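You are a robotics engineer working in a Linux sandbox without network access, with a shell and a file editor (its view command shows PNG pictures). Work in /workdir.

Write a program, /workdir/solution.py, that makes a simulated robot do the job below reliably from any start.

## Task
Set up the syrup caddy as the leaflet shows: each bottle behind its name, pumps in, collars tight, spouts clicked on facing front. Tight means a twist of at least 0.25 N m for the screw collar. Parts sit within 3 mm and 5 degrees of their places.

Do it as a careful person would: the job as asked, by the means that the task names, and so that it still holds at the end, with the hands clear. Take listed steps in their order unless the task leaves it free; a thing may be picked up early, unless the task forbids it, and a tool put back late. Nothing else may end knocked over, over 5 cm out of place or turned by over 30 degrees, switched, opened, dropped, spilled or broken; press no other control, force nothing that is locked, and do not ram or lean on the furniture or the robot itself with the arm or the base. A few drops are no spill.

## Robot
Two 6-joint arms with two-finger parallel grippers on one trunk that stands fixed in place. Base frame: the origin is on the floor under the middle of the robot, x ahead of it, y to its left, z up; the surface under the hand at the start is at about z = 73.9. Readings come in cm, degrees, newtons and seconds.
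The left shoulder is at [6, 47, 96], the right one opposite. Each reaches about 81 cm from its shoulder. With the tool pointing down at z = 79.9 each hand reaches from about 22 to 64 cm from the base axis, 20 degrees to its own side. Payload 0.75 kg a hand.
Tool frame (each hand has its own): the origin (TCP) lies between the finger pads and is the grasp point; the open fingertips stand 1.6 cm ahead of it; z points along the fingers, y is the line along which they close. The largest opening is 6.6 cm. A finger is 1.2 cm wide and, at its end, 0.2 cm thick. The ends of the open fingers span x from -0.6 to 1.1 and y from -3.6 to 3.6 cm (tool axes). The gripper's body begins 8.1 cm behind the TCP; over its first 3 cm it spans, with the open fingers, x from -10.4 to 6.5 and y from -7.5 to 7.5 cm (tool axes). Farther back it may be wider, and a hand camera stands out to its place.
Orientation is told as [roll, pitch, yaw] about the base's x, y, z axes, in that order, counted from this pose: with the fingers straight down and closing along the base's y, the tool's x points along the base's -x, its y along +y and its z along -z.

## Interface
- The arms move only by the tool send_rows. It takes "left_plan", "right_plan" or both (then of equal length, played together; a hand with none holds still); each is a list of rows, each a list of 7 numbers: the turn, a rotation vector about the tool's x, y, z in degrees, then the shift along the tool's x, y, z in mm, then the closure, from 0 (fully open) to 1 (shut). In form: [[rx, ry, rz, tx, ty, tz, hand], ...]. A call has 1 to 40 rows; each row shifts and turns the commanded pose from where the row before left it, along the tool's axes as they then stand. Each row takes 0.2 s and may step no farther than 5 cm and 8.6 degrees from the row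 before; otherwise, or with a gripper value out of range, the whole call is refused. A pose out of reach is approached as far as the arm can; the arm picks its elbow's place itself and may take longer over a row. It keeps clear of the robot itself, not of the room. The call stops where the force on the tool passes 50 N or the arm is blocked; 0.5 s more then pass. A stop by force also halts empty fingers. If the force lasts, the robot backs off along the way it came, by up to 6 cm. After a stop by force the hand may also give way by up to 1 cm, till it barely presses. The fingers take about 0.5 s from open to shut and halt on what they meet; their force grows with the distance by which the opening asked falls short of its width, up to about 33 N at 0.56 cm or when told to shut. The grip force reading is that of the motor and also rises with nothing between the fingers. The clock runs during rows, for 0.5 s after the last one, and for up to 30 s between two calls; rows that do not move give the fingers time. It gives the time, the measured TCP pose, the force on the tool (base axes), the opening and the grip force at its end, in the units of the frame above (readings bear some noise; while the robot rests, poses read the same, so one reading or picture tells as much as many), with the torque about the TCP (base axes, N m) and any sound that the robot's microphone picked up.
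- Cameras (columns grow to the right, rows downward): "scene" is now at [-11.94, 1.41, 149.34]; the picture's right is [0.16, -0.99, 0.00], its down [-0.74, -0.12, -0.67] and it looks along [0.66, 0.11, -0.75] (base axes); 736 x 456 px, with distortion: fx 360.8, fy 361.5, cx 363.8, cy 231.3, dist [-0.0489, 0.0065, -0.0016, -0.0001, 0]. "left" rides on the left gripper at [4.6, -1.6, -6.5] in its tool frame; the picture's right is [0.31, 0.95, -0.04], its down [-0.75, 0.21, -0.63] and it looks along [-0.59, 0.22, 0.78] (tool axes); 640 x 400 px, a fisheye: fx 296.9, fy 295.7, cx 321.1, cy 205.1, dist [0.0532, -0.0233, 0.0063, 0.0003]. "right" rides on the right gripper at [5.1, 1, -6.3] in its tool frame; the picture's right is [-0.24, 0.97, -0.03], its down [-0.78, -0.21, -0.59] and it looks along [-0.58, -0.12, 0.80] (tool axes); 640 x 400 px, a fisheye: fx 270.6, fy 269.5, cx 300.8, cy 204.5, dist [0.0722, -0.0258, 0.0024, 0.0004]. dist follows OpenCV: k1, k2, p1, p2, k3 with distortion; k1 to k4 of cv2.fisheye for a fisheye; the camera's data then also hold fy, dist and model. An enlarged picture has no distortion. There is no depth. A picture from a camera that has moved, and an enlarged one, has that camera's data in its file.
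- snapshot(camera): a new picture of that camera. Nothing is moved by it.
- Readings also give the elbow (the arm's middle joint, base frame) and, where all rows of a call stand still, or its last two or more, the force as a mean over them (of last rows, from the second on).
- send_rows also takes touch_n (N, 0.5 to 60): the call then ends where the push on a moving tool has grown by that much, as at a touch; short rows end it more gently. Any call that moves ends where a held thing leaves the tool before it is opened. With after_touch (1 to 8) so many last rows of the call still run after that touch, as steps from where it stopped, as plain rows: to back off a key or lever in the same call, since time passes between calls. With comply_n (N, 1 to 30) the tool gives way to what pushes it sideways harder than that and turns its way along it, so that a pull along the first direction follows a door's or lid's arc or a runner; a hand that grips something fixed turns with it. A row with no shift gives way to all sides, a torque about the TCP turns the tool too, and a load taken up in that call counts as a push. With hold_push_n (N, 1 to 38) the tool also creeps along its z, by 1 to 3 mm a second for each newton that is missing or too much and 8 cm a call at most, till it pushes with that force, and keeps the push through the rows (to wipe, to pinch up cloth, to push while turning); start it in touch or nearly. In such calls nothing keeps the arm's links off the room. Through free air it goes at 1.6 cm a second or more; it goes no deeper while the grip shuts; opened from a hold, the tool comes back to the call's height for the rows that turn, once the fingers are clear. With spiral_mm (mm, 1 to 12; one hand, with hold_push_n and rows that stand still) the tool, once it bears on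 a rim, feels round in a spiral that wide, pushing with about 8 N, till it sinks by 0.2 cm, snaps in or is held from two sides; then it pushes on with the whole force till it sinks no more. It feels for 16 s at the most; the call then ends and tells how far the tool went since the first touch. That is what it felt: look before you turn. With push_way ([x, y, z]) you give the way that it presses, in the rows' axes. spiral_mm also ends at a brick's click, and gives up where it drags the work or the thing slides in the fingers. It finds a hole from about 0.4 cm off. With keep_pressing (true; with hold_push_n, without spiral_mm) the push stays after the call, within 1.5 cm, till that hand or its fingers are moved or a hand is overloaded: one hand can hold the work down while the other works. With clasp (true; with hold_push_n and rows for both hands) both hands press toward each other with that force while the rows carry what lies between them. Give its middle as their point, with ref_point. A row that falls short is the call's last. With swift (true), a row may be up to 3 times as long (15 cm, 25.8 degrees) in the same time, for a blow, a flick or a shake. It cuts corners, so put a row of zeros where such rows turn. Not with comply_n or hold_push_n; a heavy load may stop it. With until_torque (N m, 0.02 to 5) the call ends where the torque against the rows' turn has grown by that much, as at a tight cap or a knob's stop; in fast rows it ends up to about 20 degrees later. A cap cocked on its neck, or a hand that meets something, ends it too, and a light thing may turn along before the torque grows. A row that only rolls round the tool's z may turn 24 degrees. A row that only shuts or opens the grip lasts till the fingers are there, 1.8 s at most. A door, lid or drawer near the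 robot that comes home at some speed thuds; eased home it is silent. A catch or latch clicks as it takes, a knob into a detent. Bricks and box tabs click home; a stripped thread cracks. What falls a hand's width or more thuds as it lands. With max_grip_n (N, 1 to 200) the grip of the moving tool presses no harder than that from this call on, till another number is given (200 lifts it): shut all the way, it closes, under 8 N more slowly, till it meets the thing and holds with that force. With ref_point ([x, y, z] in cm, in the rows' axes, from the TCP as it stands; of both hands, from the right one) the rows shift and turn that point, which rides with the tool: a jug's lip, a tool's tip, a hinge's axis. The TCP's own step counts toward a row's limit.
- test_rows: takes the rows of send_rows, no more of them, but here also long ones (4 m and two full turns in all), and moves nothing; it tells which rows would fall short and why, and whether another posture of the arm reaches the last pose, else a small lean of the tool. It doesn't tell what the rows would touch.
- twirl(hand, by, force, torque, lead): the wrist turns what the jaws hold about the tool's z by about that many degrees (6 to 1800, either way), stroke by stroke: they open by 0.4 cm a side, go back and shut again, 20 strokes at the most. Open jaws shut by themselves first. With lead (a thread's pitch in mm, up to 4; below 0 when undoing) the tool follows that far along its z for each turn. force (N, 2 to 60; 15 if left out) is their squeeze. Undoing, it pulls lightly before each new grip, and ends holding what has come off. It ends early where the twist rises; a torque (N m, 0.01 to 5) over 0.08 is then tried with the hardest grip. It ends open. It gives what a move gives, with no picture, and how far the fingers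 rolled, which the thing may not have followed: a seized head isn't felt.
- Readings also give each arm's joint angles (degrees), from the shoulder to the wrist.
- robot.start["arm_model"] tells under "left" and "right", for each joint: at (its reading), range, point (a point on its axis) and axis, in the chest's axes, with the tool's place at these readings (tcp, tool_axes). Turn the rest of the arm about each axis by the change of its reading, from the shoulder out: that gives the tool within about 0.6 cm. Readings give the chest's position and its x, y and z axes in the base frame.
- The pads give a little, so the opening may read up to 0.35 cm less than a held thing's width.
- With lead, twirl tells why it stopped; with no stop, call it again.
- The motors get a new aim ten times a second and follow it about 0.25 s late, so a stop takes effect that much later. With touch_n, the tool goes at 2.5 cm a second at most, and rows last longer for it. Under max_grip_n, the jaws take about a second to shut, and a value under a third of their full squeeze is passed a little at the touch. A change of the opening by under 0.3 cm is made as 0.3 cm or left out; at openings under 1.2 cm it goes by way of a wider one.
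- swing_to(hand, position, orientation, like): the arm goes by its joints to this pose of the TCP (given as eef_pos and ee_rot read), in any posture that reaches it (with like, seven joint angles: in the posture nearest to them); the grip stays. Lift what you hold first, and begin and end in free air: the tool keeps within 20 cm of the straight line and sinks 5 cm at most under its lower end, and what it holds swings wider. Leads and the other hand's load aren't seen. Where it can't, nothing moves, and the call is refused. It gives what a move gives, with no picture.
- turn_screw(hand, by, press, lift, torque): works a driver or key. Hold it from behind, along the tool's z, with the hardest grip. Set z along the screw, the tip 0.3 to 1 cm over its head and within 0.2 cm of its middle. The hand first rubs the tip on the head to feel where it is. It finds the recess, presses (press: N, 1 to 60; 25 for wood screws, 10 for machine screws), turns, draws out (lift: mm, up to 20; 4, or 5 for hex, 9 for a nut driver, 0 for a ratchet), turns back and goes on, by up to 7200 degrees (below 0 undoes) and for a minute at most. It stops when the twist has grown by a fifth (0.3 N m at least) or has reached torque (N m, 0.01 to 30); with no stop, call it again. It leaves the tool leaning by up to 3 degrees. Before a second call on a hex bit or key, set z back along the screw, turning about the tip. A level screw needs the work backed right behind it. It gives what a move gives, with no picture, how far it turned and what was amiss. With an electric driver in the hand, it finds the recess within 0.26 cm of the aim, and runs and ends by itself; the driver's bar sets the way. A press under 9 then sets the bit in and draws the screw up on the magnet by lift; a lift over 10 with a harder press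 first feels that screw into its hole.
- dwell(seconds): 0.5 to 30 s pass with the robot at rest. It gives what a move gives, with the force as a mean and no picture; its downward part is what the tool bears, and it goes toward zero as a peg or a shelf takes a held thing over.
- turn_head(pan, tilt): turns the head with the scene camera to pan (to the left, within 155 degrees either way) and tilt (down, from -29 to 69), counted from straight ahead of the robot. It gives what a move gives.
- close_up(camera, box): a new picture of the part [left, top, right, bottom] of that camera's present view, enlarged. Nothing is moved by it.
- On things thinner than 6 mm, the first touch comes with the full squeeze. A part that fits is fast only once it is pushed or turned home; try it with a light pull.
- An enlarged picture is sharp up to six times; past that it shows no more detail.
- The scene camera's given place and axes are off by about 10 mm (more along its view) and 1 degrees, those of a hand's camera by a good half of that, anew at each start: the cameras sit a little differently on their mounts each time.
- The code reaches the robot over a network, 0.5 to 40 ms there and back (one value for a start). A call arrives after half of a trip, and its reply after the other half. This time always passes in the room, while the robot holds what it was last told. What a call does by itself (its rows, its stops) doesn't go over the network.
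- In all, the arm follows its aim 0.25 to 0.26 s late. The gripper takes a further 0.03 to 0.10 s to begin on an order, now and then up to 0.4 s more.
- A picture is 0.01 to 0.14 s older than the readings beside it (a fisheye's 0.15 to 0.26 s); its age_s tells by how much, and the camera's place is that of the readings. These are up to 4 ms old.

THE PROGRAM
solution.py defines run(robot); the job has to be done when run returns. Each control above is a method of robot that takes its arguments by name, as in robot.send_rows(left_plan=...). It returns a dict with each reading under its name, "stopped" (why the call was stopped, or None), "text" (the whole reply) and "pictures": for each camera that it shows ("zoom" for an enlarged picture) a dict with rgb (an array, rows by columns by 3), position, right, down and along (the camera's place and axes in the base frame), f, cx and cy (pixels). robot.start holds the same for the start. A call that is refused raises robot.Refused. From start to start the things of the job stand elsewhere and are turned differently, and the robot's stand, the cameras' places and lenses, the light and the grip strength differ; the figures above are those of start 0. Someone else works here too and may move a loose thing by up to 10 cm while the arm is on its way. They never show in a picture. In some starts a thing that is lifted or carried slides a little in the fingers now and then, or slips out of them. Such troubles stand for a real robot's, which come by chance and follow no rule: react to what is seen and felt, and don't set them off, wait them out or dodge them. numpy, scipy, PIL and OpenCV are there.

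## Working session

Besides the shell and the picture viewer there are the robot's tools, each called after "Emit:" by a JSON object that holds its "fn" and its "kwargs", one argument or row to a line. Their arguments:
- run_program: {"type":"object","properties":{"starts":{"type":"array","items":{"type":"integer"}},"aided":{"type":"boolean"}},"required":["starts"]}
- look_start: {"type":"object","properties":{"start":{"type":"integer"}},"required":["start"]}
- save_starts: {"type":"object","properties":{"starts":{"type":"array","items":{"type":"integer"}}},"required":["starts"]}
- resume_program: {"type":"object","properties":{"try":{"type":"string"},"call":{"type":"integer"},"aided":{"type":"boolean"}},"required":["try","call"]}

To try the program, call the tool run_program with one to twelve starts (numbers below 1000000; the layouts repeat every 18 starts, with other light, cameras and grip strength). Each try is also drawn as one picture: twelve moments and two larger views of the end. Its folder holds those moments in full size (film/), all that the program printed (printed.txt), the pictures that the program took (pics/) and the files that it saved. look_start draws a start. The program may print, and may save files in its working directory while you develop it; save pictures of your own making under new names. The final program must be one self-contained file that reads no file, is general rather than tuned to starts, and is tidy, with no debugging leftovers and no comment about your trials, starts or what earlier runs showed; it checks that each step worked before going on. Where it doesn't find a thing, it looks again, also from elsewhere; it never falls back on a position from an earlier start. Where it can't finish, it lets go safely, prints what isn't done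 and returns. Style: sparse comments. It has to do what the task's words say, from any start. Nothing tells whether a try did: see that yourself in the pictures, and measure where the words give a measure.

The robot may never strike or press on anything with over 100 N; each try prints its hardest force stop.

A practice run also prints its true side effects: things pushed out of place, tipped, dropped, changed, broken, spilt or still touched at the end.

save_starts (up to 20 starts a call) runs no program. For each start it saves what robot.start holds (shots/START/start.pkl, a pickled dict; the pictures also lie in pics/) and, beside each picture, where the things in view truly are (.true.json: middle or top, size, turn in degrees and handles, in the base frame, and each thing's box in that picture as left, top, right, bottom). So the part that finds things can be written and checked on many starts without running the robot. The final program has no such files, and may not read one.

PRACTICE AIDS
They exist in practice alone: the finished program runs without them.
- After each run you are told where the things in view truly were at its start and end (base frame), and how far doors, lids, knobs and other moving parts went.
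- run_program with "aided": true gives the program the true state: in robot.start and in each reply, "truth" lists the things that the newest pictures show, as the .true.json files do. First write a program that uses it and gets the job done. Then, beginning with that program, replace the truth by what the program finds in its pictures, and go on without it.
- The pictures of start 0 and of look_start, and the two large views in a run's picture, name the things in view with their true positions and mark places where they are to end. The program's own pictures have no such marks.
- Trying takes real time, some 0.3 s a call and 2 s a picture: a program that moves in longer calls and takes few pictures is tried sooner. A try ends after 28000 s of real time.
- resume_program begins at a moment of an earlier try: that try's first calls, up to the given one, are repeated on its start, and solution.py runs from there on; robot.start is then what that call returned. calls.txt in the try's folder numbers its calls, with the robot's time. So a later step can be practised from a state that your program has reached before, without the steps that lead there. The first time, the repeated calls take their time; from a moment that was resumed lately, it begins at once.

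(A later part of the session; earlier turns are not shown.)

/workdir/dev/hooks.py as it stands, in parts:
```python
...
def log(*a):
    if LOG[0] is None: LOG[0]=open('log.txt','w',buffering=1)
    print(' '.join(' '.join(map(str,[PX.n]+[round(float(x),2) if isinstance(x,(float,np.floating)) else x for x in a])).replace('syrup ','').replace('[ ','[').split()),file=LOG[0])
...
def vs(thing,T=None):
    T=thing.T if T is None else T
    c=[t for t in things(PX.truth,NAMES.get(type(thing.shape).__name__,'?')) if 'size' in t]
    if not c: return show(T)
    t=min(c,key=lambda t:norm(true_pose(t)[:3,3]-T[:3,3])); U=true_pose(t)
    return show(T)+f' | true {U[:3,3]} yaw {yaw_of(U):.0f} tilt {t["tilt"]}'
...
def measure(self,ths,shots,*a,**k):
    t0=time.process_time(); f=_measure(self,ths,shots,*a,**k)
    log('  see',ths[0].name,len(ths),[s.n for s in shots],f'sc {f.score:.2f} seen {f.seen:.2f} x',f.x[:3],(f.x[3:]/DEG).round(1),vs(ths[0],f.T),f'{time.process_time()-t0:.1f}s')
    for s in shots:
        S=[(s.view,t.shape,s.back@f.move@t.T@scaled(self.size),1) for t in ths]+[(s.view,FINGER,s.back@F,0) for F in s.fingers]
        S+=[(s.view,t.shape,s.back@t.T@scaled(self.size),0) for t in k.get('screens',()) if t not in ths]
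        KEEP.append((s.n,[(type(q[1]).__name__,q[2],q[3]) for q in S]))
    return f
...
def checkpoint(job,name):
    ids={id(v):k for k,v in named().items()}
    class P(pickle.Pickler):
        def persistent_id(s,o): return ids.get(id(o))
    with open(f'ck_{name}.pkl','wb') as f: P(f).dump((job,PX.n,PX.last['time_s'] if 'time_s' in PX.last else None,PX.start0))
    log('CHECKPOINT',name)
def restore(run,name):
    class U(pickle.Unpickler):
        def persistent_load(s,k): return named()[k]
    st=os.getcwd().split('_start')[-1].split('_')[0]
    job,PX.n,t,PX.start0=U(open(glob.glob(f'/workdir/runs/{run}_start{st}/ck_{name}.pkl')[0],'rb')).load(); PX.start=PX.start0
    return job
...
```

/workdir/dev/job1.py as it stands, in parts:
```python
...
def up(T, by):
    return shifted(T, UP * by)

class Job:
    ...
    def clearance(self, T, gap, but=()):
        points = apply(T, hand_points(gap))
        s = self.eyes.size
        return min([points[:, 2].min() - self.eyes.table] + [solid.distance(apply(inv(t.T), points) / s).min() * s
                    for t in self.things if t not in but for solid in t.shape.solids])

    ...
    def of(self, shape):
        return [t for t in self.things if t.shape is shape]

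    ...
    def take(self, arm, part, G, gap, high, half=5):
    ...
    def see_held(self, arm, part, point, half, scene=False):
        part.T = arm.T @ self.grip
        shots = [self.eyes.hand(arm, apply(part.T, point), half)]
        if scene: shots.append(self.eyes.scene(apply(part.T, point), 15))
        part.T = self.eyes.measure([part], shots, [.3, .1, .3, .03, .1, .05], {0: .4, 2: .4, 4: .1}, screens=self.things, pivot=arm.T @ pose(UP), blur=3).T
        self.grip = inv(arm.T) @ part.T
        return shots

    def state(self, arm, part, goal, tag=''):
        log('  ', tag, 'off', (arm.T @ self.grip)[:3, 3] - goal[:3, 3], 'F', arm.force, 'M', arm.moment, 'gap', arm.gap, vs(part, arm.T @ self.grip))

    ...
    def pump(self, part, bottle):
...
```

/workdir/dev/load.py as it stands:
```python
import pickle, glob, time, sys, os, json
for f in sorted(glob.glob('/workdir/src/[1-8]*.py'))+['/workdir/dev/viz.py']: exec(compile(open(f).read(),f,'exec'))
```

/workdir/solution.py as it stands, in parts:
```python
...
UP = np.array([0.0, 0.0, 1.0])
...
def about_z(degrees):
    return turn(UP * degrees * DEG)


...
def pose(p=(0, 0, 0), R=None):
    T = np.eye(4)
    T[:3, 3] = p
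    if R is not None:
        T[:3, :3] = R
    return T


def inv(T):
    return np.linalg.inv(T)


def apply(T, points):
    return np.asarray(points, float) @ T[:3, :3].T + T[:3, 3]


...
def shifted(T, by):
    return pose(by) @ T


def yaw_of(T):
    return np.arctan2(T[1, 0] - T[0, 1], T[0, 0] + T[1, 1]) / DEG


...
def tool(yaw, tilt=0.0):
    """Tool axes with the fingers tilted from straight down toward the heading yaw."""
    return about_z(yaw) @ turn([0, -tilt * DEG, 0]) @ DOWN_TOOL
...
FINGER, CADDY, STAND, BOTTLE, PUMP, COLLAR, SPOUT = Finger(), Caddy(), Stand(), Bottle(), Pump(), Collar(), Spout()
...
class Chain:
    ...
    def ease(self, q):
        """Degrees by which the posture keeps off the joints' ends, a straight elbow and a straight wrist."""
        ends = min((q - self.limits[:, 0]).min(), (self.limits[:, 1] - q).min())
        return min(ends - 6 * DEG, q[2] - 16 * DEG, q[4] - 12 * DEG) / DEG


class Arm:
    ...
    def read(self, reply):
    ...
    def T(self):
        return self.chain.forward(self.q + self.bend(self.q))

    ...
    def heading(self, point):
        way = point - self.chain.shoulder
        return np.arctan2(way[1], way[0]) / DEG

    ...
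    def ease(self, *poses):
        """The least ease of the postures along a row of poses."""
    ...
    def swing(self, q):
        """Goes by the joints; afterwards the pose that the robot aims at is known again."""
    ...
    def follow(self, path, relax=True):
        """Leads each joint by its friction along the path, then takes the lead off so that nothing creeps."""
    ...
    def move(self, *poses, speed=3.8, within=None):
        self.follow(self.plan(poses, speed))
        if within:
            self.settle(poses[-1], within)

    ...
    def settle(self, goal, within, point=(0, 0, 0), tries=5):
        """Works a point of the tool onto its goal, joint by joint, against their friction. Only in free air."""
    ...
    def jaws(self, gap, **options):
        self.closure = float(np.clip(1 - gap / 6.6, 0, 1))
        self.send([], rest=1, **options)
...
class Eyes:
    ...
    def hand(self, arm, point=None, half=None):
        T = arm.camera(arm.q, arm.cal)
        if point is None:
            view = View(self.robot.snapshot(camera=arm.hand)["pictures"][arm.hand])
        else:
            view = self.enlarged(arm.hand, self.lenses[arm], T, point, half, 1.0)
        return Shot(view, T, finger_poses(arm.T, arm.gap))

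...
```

```bash
cd /workdir; grep -h dragged runs/009_*/log.txt; sed -n '/BOTTLE 1/,$p' runs/009_start1/log.txt | cut -c1-200;  sed -n '/PUMP/,$p' runs/009_start0/log.txt | head -22| cut -c1-200; grep -E "CHECK|END| z=" runs/009_start0/log.txt | tail -10 | cut -c1-80; python3 dev/ov.py 009_start0 4 0.62 $(sed -n '/PUMP/,$p' runs/009_start0/log.txt | grep " see " | head -6 | sed 's/.* 1 \[//; s/\] sc.*//; s/,//' | tr ' ' '\n' | sort -nu)
```

```text
24 dragged [33.68 -8.24 74.09] yaw -3.1 lean 0.4 [5.6 -2.8 -0.6] [0.23 -0.08 -0.09]
25 dragged [32.82 -7.41 74.07] yaw -1.8 lean 0.4 [4.1 -7.7 4.8] [0.09 -0.06 -0.35]
24 dragged [32.88 -7.84 73.87] yaw -2.0 lean 0.2 [2.4 -2.6 -0.9] [0.15 -0.01 0.01]
25 dragged [31.76 -6.87 73.88] yaw 0.4 lean 0.1 [0.9 -4.7 -0.8] [0.27 0.07 0.06]
100 BOTTLE 1
100 plan 26.12 25 -40 1.78
104 see palm sugar bottle 1 [104] sc 0.67 seen 1.00 x [0.06 -0.09 -0.08] [0.2 0. 0.3] [54.74 20.05 74.42] yaw 93.7 lean 0.1 | true [55.1 19.8 74.5] yaw 93 tilt 0 0.2s
105 at grasp [-0.03 0.07 -0.14]
108 settled [-0.08 0.03 -0.07]
109 gap 2.42 2.34 32.4 [-0.07 0.03 -0.06]
110 lifted off [-0.04 -0.13 -0.33] F [4.9 -1.5 -4. ] M [0.04 0.09 -0.07] gap 2.42 [54.71 19.92 76.59] yaw 93.9 lean 0.4 | true [55.1 19.7 76.6] yaw 93 tilt 1
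111 see palm sugar bottle 1 [111] sc 0.68 seen 0.90 x [0.03 0.04 0.04] [0.4 0.1 0.4] [54.7 19.95 76.55] yaw 93.4 lean 0.6 | true [55.1 19.7 76.6] yaw 93 tilt 1 0.1s
112 send_rows {'stopped': 'stopped in row 5 (left hand): the held thing left the tool; the commanded pose is now the measured one'}
113 Traceback (most recent call last): File "solution.py", line 947, in run try: main(PX) ~~~~^^^^ File "solution.py", line 1132, in main for k, b in enumerate(B): job.bottle(b, k) ~~~~~~~~~~^^^^^^ Fi
113 END real 174.04 cpu 19.15
153 PUMP
153 plan 20 0.7
157 see pump 1 [157] sc 0.68 seen 0.91 x [-0.01 0. -0.03] [-0.1 0. 0. ] [60.55 -23.98 85.91] yaw 9.0 lean 0.1 | true [60.3 -24. 85.86] yaw 9 tilt 0 0.1s
158 at grasp [-0.15 0.08 -0.11]
159 settled [0.07 0.02 0.05]
160 gap 1.32 1.24 33.3 [0.1 0.06 0.04]
161 lifted off [0. -0.06 -0.1 ] F [-0.3 0.2 -2.2] M [0.05 -0.12 0. ] gap 1.32 [60.55 -24.04 88.81] yaw 9.0 lean 0.1 | true [60.3 -24.1 88.76] yaw 9 tilt 0
162 lifted off [0.2 0.09 0. ] F [3.5 1.1 0.8] M [-0.06 0.07 0. ] gap 1.32 [60.75 -23.89 97.91] yaw 9.0 lean 0.3 | true [60.5 -23.9 97.76] yaw 9 tilt 0
163 see pump 1 [163] sc 0.45 seen 0.71 x [0.21 0.1 -0.04] [0.2 -0.9 0.1] [60.54 -23.88 97.88] yaw 8.9 lean 1.2 | true [60.5 -23.9 97.76] yaw 9 tilt 0 0.1s
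164 over off [0.17 0.15 -0.06] F [2.6 3. 0. ] M [0.04 0.03 -0.02] gap 1.32 [33.25 -15.73 98.65] yaw 34.9 lean 0.1 | true [33.1 -15.8 98.46] yaw 35 tilt 1
166 see pump 1 [165, 166] sc 0.44 seen 0.55 x [-0.09 0.04 0.22] [0.4 1. -0.1] [33.31 -15.61 98.48] yaw 34.9 lean 1.0 | true [33.1 -15.8 98.46] yaw 35 tilt 1 0.2s
166 see rose bottle 1 [165] sc 0.69 seen 0.88 x [-0.01 -0.09 0. ] [-0.1 0.2 0.1] [33.09 -15.83 74.86] yaw 87.3 lean 0.3 | true [32.9 -16.1 74.9] yaw 88 tilt 0 0.0s
166 see rose bottle 1 [166] sc 0.74 seen 0.57 x [0.06 0.02 -0. ] [-0.2 -0.2 0.6] [32.98 -15.76 74.85] yaw 87.8 lean 0.5 | true [32.9 -16.1 74.9] yaw 88 tilt 0 0.0s
170 in off [0. -0.02 4.43] F [-0.9 -0.6 0.7] M [-0.04 -0.03 0.01] gap 1.32 [33.08 -15.9 91.64] yaw 34.8 lean 0.4 | true [32.9 -16.1 91.56] yaw 35 tilt 1
172 see pump 1 [171, 172] sc 0.29 seen 0.33 x [-0.09 0.02 -0.07] [0.5 0.9 -0.5] [33.1 -15.86 91.74] yaw 35.1 lean 1.4 | true [32.9 -16.1 91.56] yaw 35 tilt 1 0.2s
173 z=3 off [0. -0.01 2.99] F [-1.1 -1.5 -0.5] M [0.07 -0.13 0.01] gap 1.32 [33.08 -15.89 90.2 ] yaw 35.0 lean 0.1 | true [32.9 -16.1 90.06] yaw 35 tilt 1
174 z=2 off [-0.02 -0.04 2.11] F [-0.6 -0.2 -0.8] M [0.04 -0.1 0.01] gap 1.32 [33.06 -15.92 89.32] yaw 35.0 lean 0.1 | true [32.9 -16.1 89.16] yaw 35 tilt 1
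175 z=1 off [-0.03 -0.07 1.04] F [-1.4 -1.9 -0.6] M [0.04 -0.09 0.01] gap 1.32 [33.05 -15.95 88.26] yaw 35.0 lean 0.1 | true [32.8 -16.2 88.06] yaw 35 tilt 1
176 z=-0.2 off [0.17 0.15 0.21] F [-0.5 -2.2 5.1] M [-0.14 -0.02 -0.03] gap 1.32 [33.25 -15.73 87.43] yaw 35.1 lean 0.7 | true [33. -15.9 87.26] yaw 35 tilt 2
180 see pump 1 [180] sc 0.63 seen 0.77 x [0.27 -0.01 0.32] [0.1 -0. 0. ] [33.3 -15.73 87.53] yaw 35.0 lean 0.1 | true [33. -16. 87.26] yaw 35 tilt 0 0.1s
181 PUMP
181 plan 20 0.68
200 z=3 off [0.17 0.15 3.11] F [2.8 3.6 0.5] M [-0.1 0.06 0.04] gap 1.33 [33.61 
201 z=2 off [0.08 0.05 2.16] F [-0.3 -0.2 0.6] M [-0.09 0.02 0.02] gap 1.33 [33.
202 z=1 off [0.03 0.08 1.2 ] F [-0.8 -1.1 -0.3] M [0.08 0. -0.02] gap 1.33 [33.4
203 z=-0.2 off [0.21 0.25 0.26] F [-0.2 0.1 6.5] M [-0.15 0.16 0.01] gap 1.33 [3
228 z=3 off [0.05 0.24 3.04] F [1.4 2.3 1.1] M [-0.07 0.05 0.01] gap 1.33 [33.96
229 z=2 off [-0.04 0.11 2. ] F [-0.1 0. 0.5] M [0.05 -0.04 0.05] gap 1.33 [33.87
230 z=1 off [-0.01 0.13 1.02] F [-0.9 -0.1 -1.1] M [0.03 -0.01 0.02] gap 1.33 [3
231 z=-0.2 off [0.05 0.26 0.13] F [-0.1 -0.4 5.6] M [-0.11 0.06 0.03] gap 1.33 [
238 CHECKPOINT pumps
238 END real 336.95 cpu 24.99
```

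View /workdir/pics/a.png

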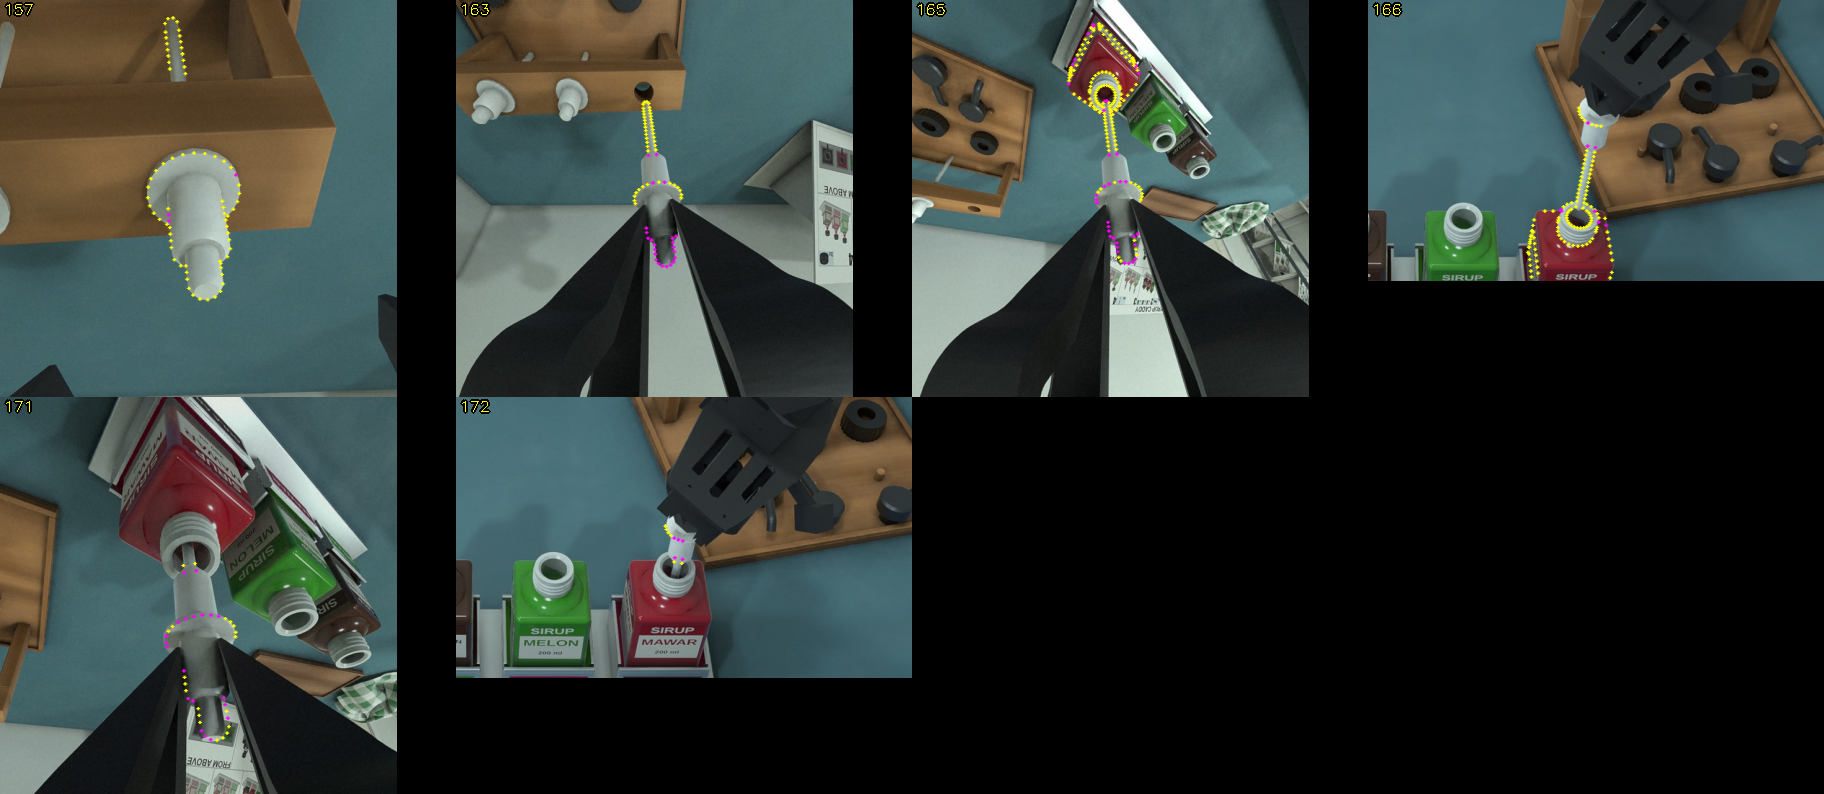

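```bash
cd /workdir && for r in 008_start4 009_start0 009_start1; do echo $r; sed -n '/BOTTLE 0/,/PUMP/p' runs/$r/log.txt | grep -E "plan| gap [0-9.]+ [0-9.]+ |stopped in row" | cut -c1-100; done
```

```text
008_start4
[75] plan 8.57 35 0 1.61
[82]   gap 2.52 2.43 32.4 [-0.12 -0.03 -0.05]
[98] plan 19.21 25 0 1.74
[106]   gap 2.52 2.43 32.8 [ 0.    0.05 -0.04]
[125] plan 29.43 25 -40 11.09
[133]   gap 2.44 2.36 33.6 [-0.07 -0.04 -0.07]
[136] send_rows {'stopped': 'stopped in row 20 (left hand): the held thing left the tool; the comman
    self.follow(self.plan(poses, speed))
<run_path>.Trouble: the left arm was stopped: stopped in row 20 (left hand): the held thing left the
009_start0
76 plan 12.81 35 -40 0.59
85 gap 2.43 2.28 33.4 [0.01 -0. -0.02]
104 plan 24.73 35 40 2.56
110 gap 2.58 2.42 32.8 [-0.07 -0.07 -0.03]
126 plan 30.12 25 -40 11.55
133 gap 2.43 2.28 33.0 [-0.13 -0.01 -0.1 ]
009_start1
76 plan 15.63 35 -40 0.55
82 gap 2.45 2.37 32.7 [-0.11 0.03 -0.02]
100 plan 26.12 25 -40 1.78
109 gap 2.42 2.34 32.4 [-0.07 0.03 -0.06]
112 send_rows {'stopped': 'stopped in row 5 (left hand): the held thing left the tool; the commanded
113 Traceback (most recent call last): File "solution.py", line 947, in run try: main(PX) ~~~~^^^^ F
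```

```bash
cd /workdir && cat > dev/job2.py <<'E'
def collar(self, part, pump, mode):
    arm, s, eyes = self.right, self.eyes.size, self.eyes
    log('COLLAR', mode)
    best = None
    for tilt, dy in itertools.product((0, 12, 20, 28), range(-100, 101, 20)):
        R = tool(arm.heading(part.at) + dy, tilt)
        G = pose(apply(part.T, UP * 0.95 * s) - R @ [0.25, 0, 1.1], R)
        c = min(self.clearance(G @ pose([0, 0, -0.6]), 5, [part]), self.clearance(G @ pose([-1, 0, -5]), 6.6, [part]))
        v = min(arm.ease(G, up(G, 8)) / 15, c, 1) - tilt / 150 - abs(dy) / 300
        if best is None or v > best[0]: best = v, G, tilt, dy, c
    v, G, tilt, dy, c = best; log('plan', v, tilt, dy, c)
    self.take(arm, part, G, 5, 17)
    arm.move(arm.T @ pose([0, 0, -4]), speed=1.5)
    self.see_held(arm, part, UP, 4)
    goal = pose(pump.at - UP * 1.2 * s, about_z(yaw_of(part.T) + arm.heading(pump.at) - arm.heading(part.at) - dy))
    P = goal @ inv(self.grip)
    arm.move(shifted(arm.T, [-8, 0, P[2, 3] + 8 - arm.T[2, 3]]), up(P, 8)); self.state(arm, part, up(goal, 8), 'over')
    shots = self.see_held(arm, part, UP * -2, 7)
    pump.T = eyes.measure([pump], shots, [.2, .2, .1, .01, .01, 0], screens=self.things).T
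    goal[:3, 3] = pump.at - UP * 1.2 * s
    P = goal @ inv(self.grip)
    arm.move(up(P, 5), speed=1); arm.settle(up(P, 5), 0.06); self.state(arm, part, goal, 'settled')
    for z in (3.5, 2.5, 1.8, 1.2, 0.6):
        arm.move(up(P, z), speed=0.4); self.state(arm, part, goal, f'z={z}')
    self.see_held(arm, part, UP, 4)
    arm.follow([arm.q]); arm.jaws(5.5); arm.move(arm.T @ pose([0, 0, -3]))
    part.T = eyes.measure([part], [eyes.hand(arm, part.at, 5)], [.2, .2, .3, .05, .05, 0], {2: 1}, screens=self.things).T
    V = pose(part.at + UP * (0.25 + 1.6), tool(arm.heading(part.at)))
    arm.move(V, speed=1, within=0.06)
    for i in range(4):
        r = arm.read(self.robot.twirl(hand='right', by=mode['by'], lead=3, torque=0.3, force=mode['force']))
        log('TWIRL', r['text'][:700] if i == 0 else '', (inv(V) @ arm.T)[:3, 3], arm.gap, arm.moment, vs(part))
        eyes.hand(arm, part.at, 5)
        if 'twist' in r['text']: break
    arm.swing(arm.q); arm.jaws(5.5); arm.move(up(arm.T, 8))
Job.collar = collar
E
cat > dev/main2.py <<'E'
def main(robot):
    job = restore('009', 'pumps')
    job.C = job.of(COLLAR)
    job.collar(job.C[0], job.P[0], dict(by=180, force=15))
    job.collar(job.C[1], job.P[1], dict(by=900, force=15))
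    checkpoint(job, 'collars')
E
cat src/[1-5]*.py dev/hooks.py dev/job1.py dev/job2.py dev/main2.py > solution.py && python3 -c "import solution"
```

```text
(no output)
```

Emit:
{"fn": "resume_program", "kwargs": {
  "try": "009_start0",
  "call": 238,
  "aided": true
}}

```text
start 0: the program ran to its end; ended at 628 s after 64 calls; force stops 0; side effects: none; picture: runs/010_start0/film.png
truly, at the start (base frame, cm): syrup caddy middle [51.6, -4.4, 76.5], turned -90.0 degrees; melon syrup bottle middle [49.7, 23.1, 80.9], turned -85.0 degrees; syrup pump middle [60.3, -24.0, 82.4], turned 9.0 degrees; rose syrup bottle middle [52.0, 15.7, 80.9], turned 84.0 degrees; syrup pump middle [61.4, -30.4, 82.4], turned -93.0 degrees; palm sugar syrup bottle middle [49.8, 31.8, 80.9], turned 54.0 degrees; syrup pump middle [62.4, -36.7, 82.4], turned -59.0 degrees; screw collar middle [55.1, -26.0, 75.6], turned -57.0 degrees; pump spout middle [47.2, -27.7, 76.1], turned -94.0 degrees; screw collar middle [55.2, -32.9, 75.6], turned 162.0 degrees; pump spout middle [47.6, -31.8, 76.1], turned 105.0 degrees; screw collar middle [56.9, -38.8, 75.6], turned 49.0 degrees; pump spout middle [47.1, -39.8, 76.1], turned 30.0 degrees; pump stand middle [54.4, -31.5, 79.8], turned -80.0 degrees; bottle board middle [51.5, 23.9, 74.5], turned -78.0 degrees
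truly, at the end (base frame, cm): syrup caddy middle [33.2, -7.7, 76.5], turned -92.0 degrees; melon syrup bottle middle [33.2, -7.7, 81.1], turned 179.0 degrees; syrup pump middle [32.9, -15.8, 83.9], turned 29.0 degrees; rose syrup bottle middle [32.9, -15.9, 81.1], turned 87.0 degrees; syrup pump middle [33.1, -7.7, 83.9], turned -55.0 degrees; palm sugar syrup bottle middle [33.7, 0.7, 81.1], turned 87.0 degrees; syrup pump middle [33.7, 0.7, 83.9], turned -12.0 degrees; screw collar middle [32.9, -15.9, 86.9], turned -24.0 degrees; pump spout middle [47.2, -27.7, 76.1], turned -94.0 degrees; screw collar middle [33.2, -7.7, 86.9], turned -162.0 degrees; pump spout middle [47.6, -31.8, 76.1], turned 105.0 degrees; screw collar middle [56.9, -38.8, 75.6], turned 49.0 degrees; pump spout middle [47.1, -39.8, 76.1], turned 30.0 degrees; napkin middle [47.8, 49.6, 75.8], its own corners [[48.1, 47.8, 73.9], [52.5, 40.6, 74.9], [50.2, 38.9, 73.9], [36.7, 57.6, 73.9]], 31% lying open; pump stand middle [54.4, -31.5, 79.8], turned -80.0 degrees; bottle board middle [51.5, 23.9, 74.5], turned -78.0 degrees
```

```bash
cd /workdir; cut -c1-900 runs/010_start0/log.txt; tail -3 runs/010_start0/calls.txt; ls runs/010_start0/pics | grep png | tr '\n' ' '
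```

```text
238 COLLAR {'by': 180, 'force': 15}
238 plan 0.87 20 0 1.12
242 see screw collar 1 [242] sc 0.66 seen 1.00 x [0.09 0.06 -0.08] [-0.2 0.1 -0. ] [55.28 -25.86 74.74] yaw -57.0 lean 0.1 | true [55.1 -26. 74.7] yaw -57 tilt 0 0.2s
243 at grasp [-0.09 -0.03 -0.06]
243 settled [-0.09 -0.03 -0.06]
244 gap 3.58 3.36 33.2 [-0.15 -0.02 -0.06]
246 see screw collar 1 [246] sc 0.64 seen 0.91 x [-0.08 -0. 0.08] [0.1 -0.6 -0.1] [54.24 -26.37 78.39] yaw -56.8 lean 0.6 | true [53.9 -26.5 78.4] yaw -56 tilt 0 0.1s
247 over off [0.08 0.1 -0.01] F [2.2 1.9 -1.6] M [-0.02 0. 0. ] gap 3.58 [33.38 -15.64 94.24] yaw -30.8 lean 0.3 | true [33.1 -15.9 94.1] yaw -30 tilt 0
248 see screw collar 1 [248] sc 0.72 seen 0.91 x [0.01 -0. -0. ] [0. 0.1 -0. ] [33.38 -15.65 94.24] yaw -30.8 lean 0.2 | true [33.1 -15.9 94.1] yaw -30 tilt 0 0.1s
248 see pump 1 [248] sc 0.58 seen 0.77 x [-0.04 -0.02 0.05] [-0. -0.1 0. ] [33.28 -15.77 87.58] yaw 35.0 lean 0.1 | true [33. -16. 87.26] yaw 35 tilt 0 0.0s
251 settled off [-0.04 -0.01 4.98] F [-0.3 -1. -0.5] M [0.05 -0.04 0.01] gap 3.58 [33.24 -15.78 91.28] yaw -31.1 lean 0.1 | true [33. -16. 91.1] yaw -31 tilt 0
252 z=3.5 off [0.04 0.05 3.57] F [-0.5 0.4 1. ] M [-0.09 0.03 0.02] gap 3.58 [33.31 -15.72 89.87] yaw -30.8 lean 0.2 | true [33.1 -16. 89.7] yaw -30 tilt 0
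253 z=2.5 off [0.08 -0.01 2.6 ] F [0.3 -1.9 -0.2] M [0.07 -0.02 -0.01] gap 3.58 [33.35 -15.78 88.9 ] yaw -31.3 lean 0.2 | true [33.1 -16. 88.8] yaw -31 tilt 0
254 z=1.8 off [0. 0.14 1.88] F [0.8 0.2 0.5] M [0.05 -0.04 0. ] gap 3.58 [33.28 -15.64 88.18] yaw -30.8 lean 0.4 | true [33. -15.9 88.1] yaw -30 tilt 0
255 z=1.2 off [0.02 -0.04 1.23] F [-1.6 -0.7 -0.6] M [0. 0.01 0. ] gap 3.58 [33.3 -15.82 87.54] yaw -31.1 lean 0.2 | true [33.1 -16.1 87.4] yaw -31 tilt 0
256 z=0.6 off [0.03 0.08 0.86] F [-0.1 -0.4 1.4] M [0. 0.05 -0.02] gap 3.58 [33.3 -15.7 87.17] yaw -30.7 lean 0.4 | true [33.1 -16. 87. ] yaw -30 tilt 2
257 see screw collar 1 [257] sc 0.53 seen 0.57 x [0.03 0.02 -0.04] [-0. 1.5 0.1] [33.24 -15.74 87.2 ] yaw -30.8 lean 1.1 | true [33.1 -15.9 87. ] yaw -30 tilt 2 0.1s
261 see screw collar 1 [261] sc 0.59 seen 0.75 x [-0.08 -0.1 -0.27] [0.9 -0.1 0. ] [33.12 -15.79 86.93] yaw -30.8 lean 0.2 | true [33. -16. 86.8] yaw -30 tilt 0 0.1s
264 twirl {'fingers rolled': 180.0, 'strokes': 3}
264 TWIRL time_s: 457.7 left_eef_pos: [27.02, 52.12, 104.94] left_ee_rot: [-3.7, -0.4, 3.7] left_force: [-0.3, -0.5, -0.9] left_mean force: [0.37, 0.25, 0.43] left_moment: [0.01, 0.02, -0.02] left_finger_gap: 5.03 left_grip_force: 0.1 left_joint angles: [-17.1, -26.8, 0.0, 117.9, 3.7, 89.4, -13.5] left_elbow: [-1.91, 44.61, 125.5] right_eef_pos: [32.89, -15.97, 88.82] right_ee_rot: [-0.6, 0.8, 44.5] right_force: [0.6, -1.2, -0.2] right_mean force: [-0.21, -0.13, -0.12] right_moment: [0.01, -0.04, 0.02] right_finger_gap: 6.6 right_grip_force: 0.0 right_joint angles: [49.4, 17.7, 0.0, 100.0, -0.6, 63.2, 5.1] right_elbow: [15.6, -35.81, 122.8] chest position: [-0.0, -0.01, 95.98] chest axes: [[1.0, 0.0, [0.01 0.06 -0.02] 6.6 [0.01 -0.04 0.02] [33.12 -15.79 86.93] yaw -30.8 lean 0.2 | true [32.8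 -16. 86.6] yaw 152 tilt 0
266 twirl {'fingers rolled': 180.0, 'strokes': 3}
266 TWIRL [-0.09 0.01 -0. ] 5.45 [-0.09 0.07 0.05] [33.12 -15.79 86.93] yaw -30.8 lean 0.2 | true [32.9 -16. 86.4] yaw -26 tilt 0
268 twirl {'fingers rolled': 180.0, 'strokes': 3}
268 TWIRL [-0.18 0.03 0.01] 5.45 [-0.04 -0.01 0.06] [33.12 -15.79 86.93] yaw -30.8 lean 0.2 | true [32.9 -15.9 86.2] yaw 155 tilt 0
270 twirl {'fingers rolled': 180.0, 'strokes': 3}
270 TWIRL [-0.28 -0.03 0.12] 5.46 [0.01 -0.03 0.03] [33.12 -15.79 86.93] yaw -30.8 lean 0.2 | true [32.9 -15.9 86. ] yaw -24 tilt 0
274 COLLAR {'by': 900, 'force': 15}
274 plan 0.92 12 0 1.06
278 see screw collar 1 [278] sc 0.65 seen 1.00 x [-0.1 -0.01 -0.02] [0. -0.3 0. ] [55.39 -32.78 74.77] yaw 162.0 lean 0.2 | true [55.2 -32.9 74.7] yaw 162 tilt 0 0.2s
279 at grasp [-0.06 0.04 -0.04]
279 settled [-0.06 0.04 -0.04]
280 gap 3.61 3.39 32.7 [-0.06 0.04 -0.06]
282 see screw collar 1 [282] sc 0.61 seen 0.91 x [0. 0.07 0.06] [0.1 -0.1 0.2] [54.65 -32.94 78.47] yaw 161.8 lean 0.2 | true [54.5 -33. 78.5] yaw 161 tilt 0 0.1s
283 over off [-0.07 -0.07 0.05] F [-2.5 -3.1 -1.5] M [0.03 -0.11 0.02] gap 3.61 [33.55 -7.41 94.3 ] yaw -159.2 lean 0.0 | true [33.4 -7.6 94.2] yaw -160 tilt 0
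284 see screw collar 1 [284] sc 0.70 seen 0.91 x [-0.02 -0.01 0.03] [0. -0.2 -0. ] [33.57 -7.39 94.27] yaw -159.1 lean 0.2 | true [33.4 -7.6 94.2] yaw -160 tilt 0 0.1s
284 see pump 1 [284] sc 0.53 seen 0.78 x [0.05 -0.14 0.04] [0. 0.1 0. ] [33.54 -7.47 87.57] yaw -54.1 lean 0.2 | true [33.4 -7.6 87.26] yaw -54 tilt 0 0.0s
286 settled off [0.01 0.05 5.05] F [-0.3 1.4 0.3] M [-0.08 0.01 0. ] gap 3.61 [33.55 -7.41 91.35] yaw -159.1 lean 0.4 | true [33.4 -7.6 91.3] yaw -160 tilt 0
287 z=3.5 off [-0.02 0.02 3.58] F [-0.5 0.5 1. ] M [-0.11 0.04 -0.01] gap 3.61 [33.52 -7.44 89.87] yaw -159.1 lean 0.4 | true [33.3 -7.6 89.8] yaw -160 tilt 0
288 z=2.5 off [-0.03 -0.06 2.38] F [-0.2 -1.4 -1. ] M [0.07 -0.08 -0.02] gap 3.61 [33.51 -7.53 88.68] yaw -159.4 lean 0.1 | true [33.3 -7.7 88.6] yaw -160 tilt 0
289 z=1.8 off [0.02 0.02 1.85] F [-0.4 -1. 0.3] M [-0.04 -0.04 0.01] gap 3.61 [33.56 -7.45 88.15] yaw -159.2 lean 0.3 | true [33.4 -7.7 88.1] yaw -160 tilt 0
290 z=1.2 off [-0.07 -0.06 1.19] F [-0.2 -0.8 0.1] M [-0.05 0.03 -0.01] gap 3.61 [33.46 -7.53 87.49] yaw -159.3 lean 0.1 | true [33.3 -7.7 87.4] yaw -160 tilt 0
291 z=0.6 off [0.02 0.07 0.66] F [0. 0.7 0.1] M [-0.11 0.03 0.01] gap 3.61 [33.55 -7.4 86.95] yaw -159.2 lean 0.3 | true [33.4 -7.6 86.9] yaw -160 tilt 0
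292 see screw collar 1 [292] sc 0.52 seen 0.58 x [-0.02 0. 0.01] [-0. -0.3 0. ] [33.57 -7.37 86.95] yaw -159.2 lean 0.6 | true [33.4 -7.6 86.9] yaw -160 tilt 0 0.1s
296 see screw collar 1 [296] sc 0.48 seen 0.72 x [0.07 -0.03 -0.09] [-0.6 -0.1 0. ] [33.49 -7.37 86.86] yaw -159.2 lean 0.9 | true [33.3 -7.6 86.8] yaw -160 tilt 0 0.1s
298 twirl {'stopped': 'the twist at the wrist rose to the torque asked for', 'fingers rolled': 741.0, 'strokes': 7}
298 TWIRL time_s: 624.2 left_eef_pos: [27.01, 52.11, 104.94] left_ee_rot: [-3.7, -0.4, 3.7] left_force: [1.2, -0.5, 0.0] left_mean force: [0.38, 0.17, 0.25] left_moment: [0.0, 0.0, 0.0] left_finger_gap: 5.03 left_grip_force: 0.0 left_joint angles: [-17.1, -26.8, 0.0, 117.9, 3.7, 89.4, -13.5] left_elbow: [-1.91, 44.61, 125.5] right_eef_pos: [33.23, -7.6, 88.7] right_ee_rot: [-0.9, 0.8, 75.2] right_force: [-0.8, -2.1, -0.3] right_mean force: [-0.92, -1.62, -0.58] right_moment: [0.07, -0.09, 0.0] right_finger_gap: 6.56 right_grip_force: 0.1 right_joint angles: [55.8, 29.5, 0.0, 81.0, -1.2, 70.0, -19.0] right_elbow: [17.19, -30.48, 119.2] chest position: [-0.0, -0.01, 95.98] chest axes: [[1.0, 0.0, 0.0], [0.08 0.07 0.06] 6.56 [0.07 -0.09 0. ] [33.49 -7.37 86.86] yaw -159.2 lean 0.9 | true [33.2 -7.7 86. ] yaw -162 tilt 0
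302 CHECKPOINT collars
302 END real 236.27 cpu 3.28
300 624.9 s swing_to
301 625.8 s send_rows
302 628.1 s send_rows
282_zoom.png 286_zoom.png 288_zoom.png 298_zoom.png 302_zoom.png 307_zoom.png 309_zoom.png 312_zoom.png 314_zoom.png 322_zoom.png 326_zoom.png 328_zoom.png 336_zoom.png 341_zoom.png 345_zoom.png 
```

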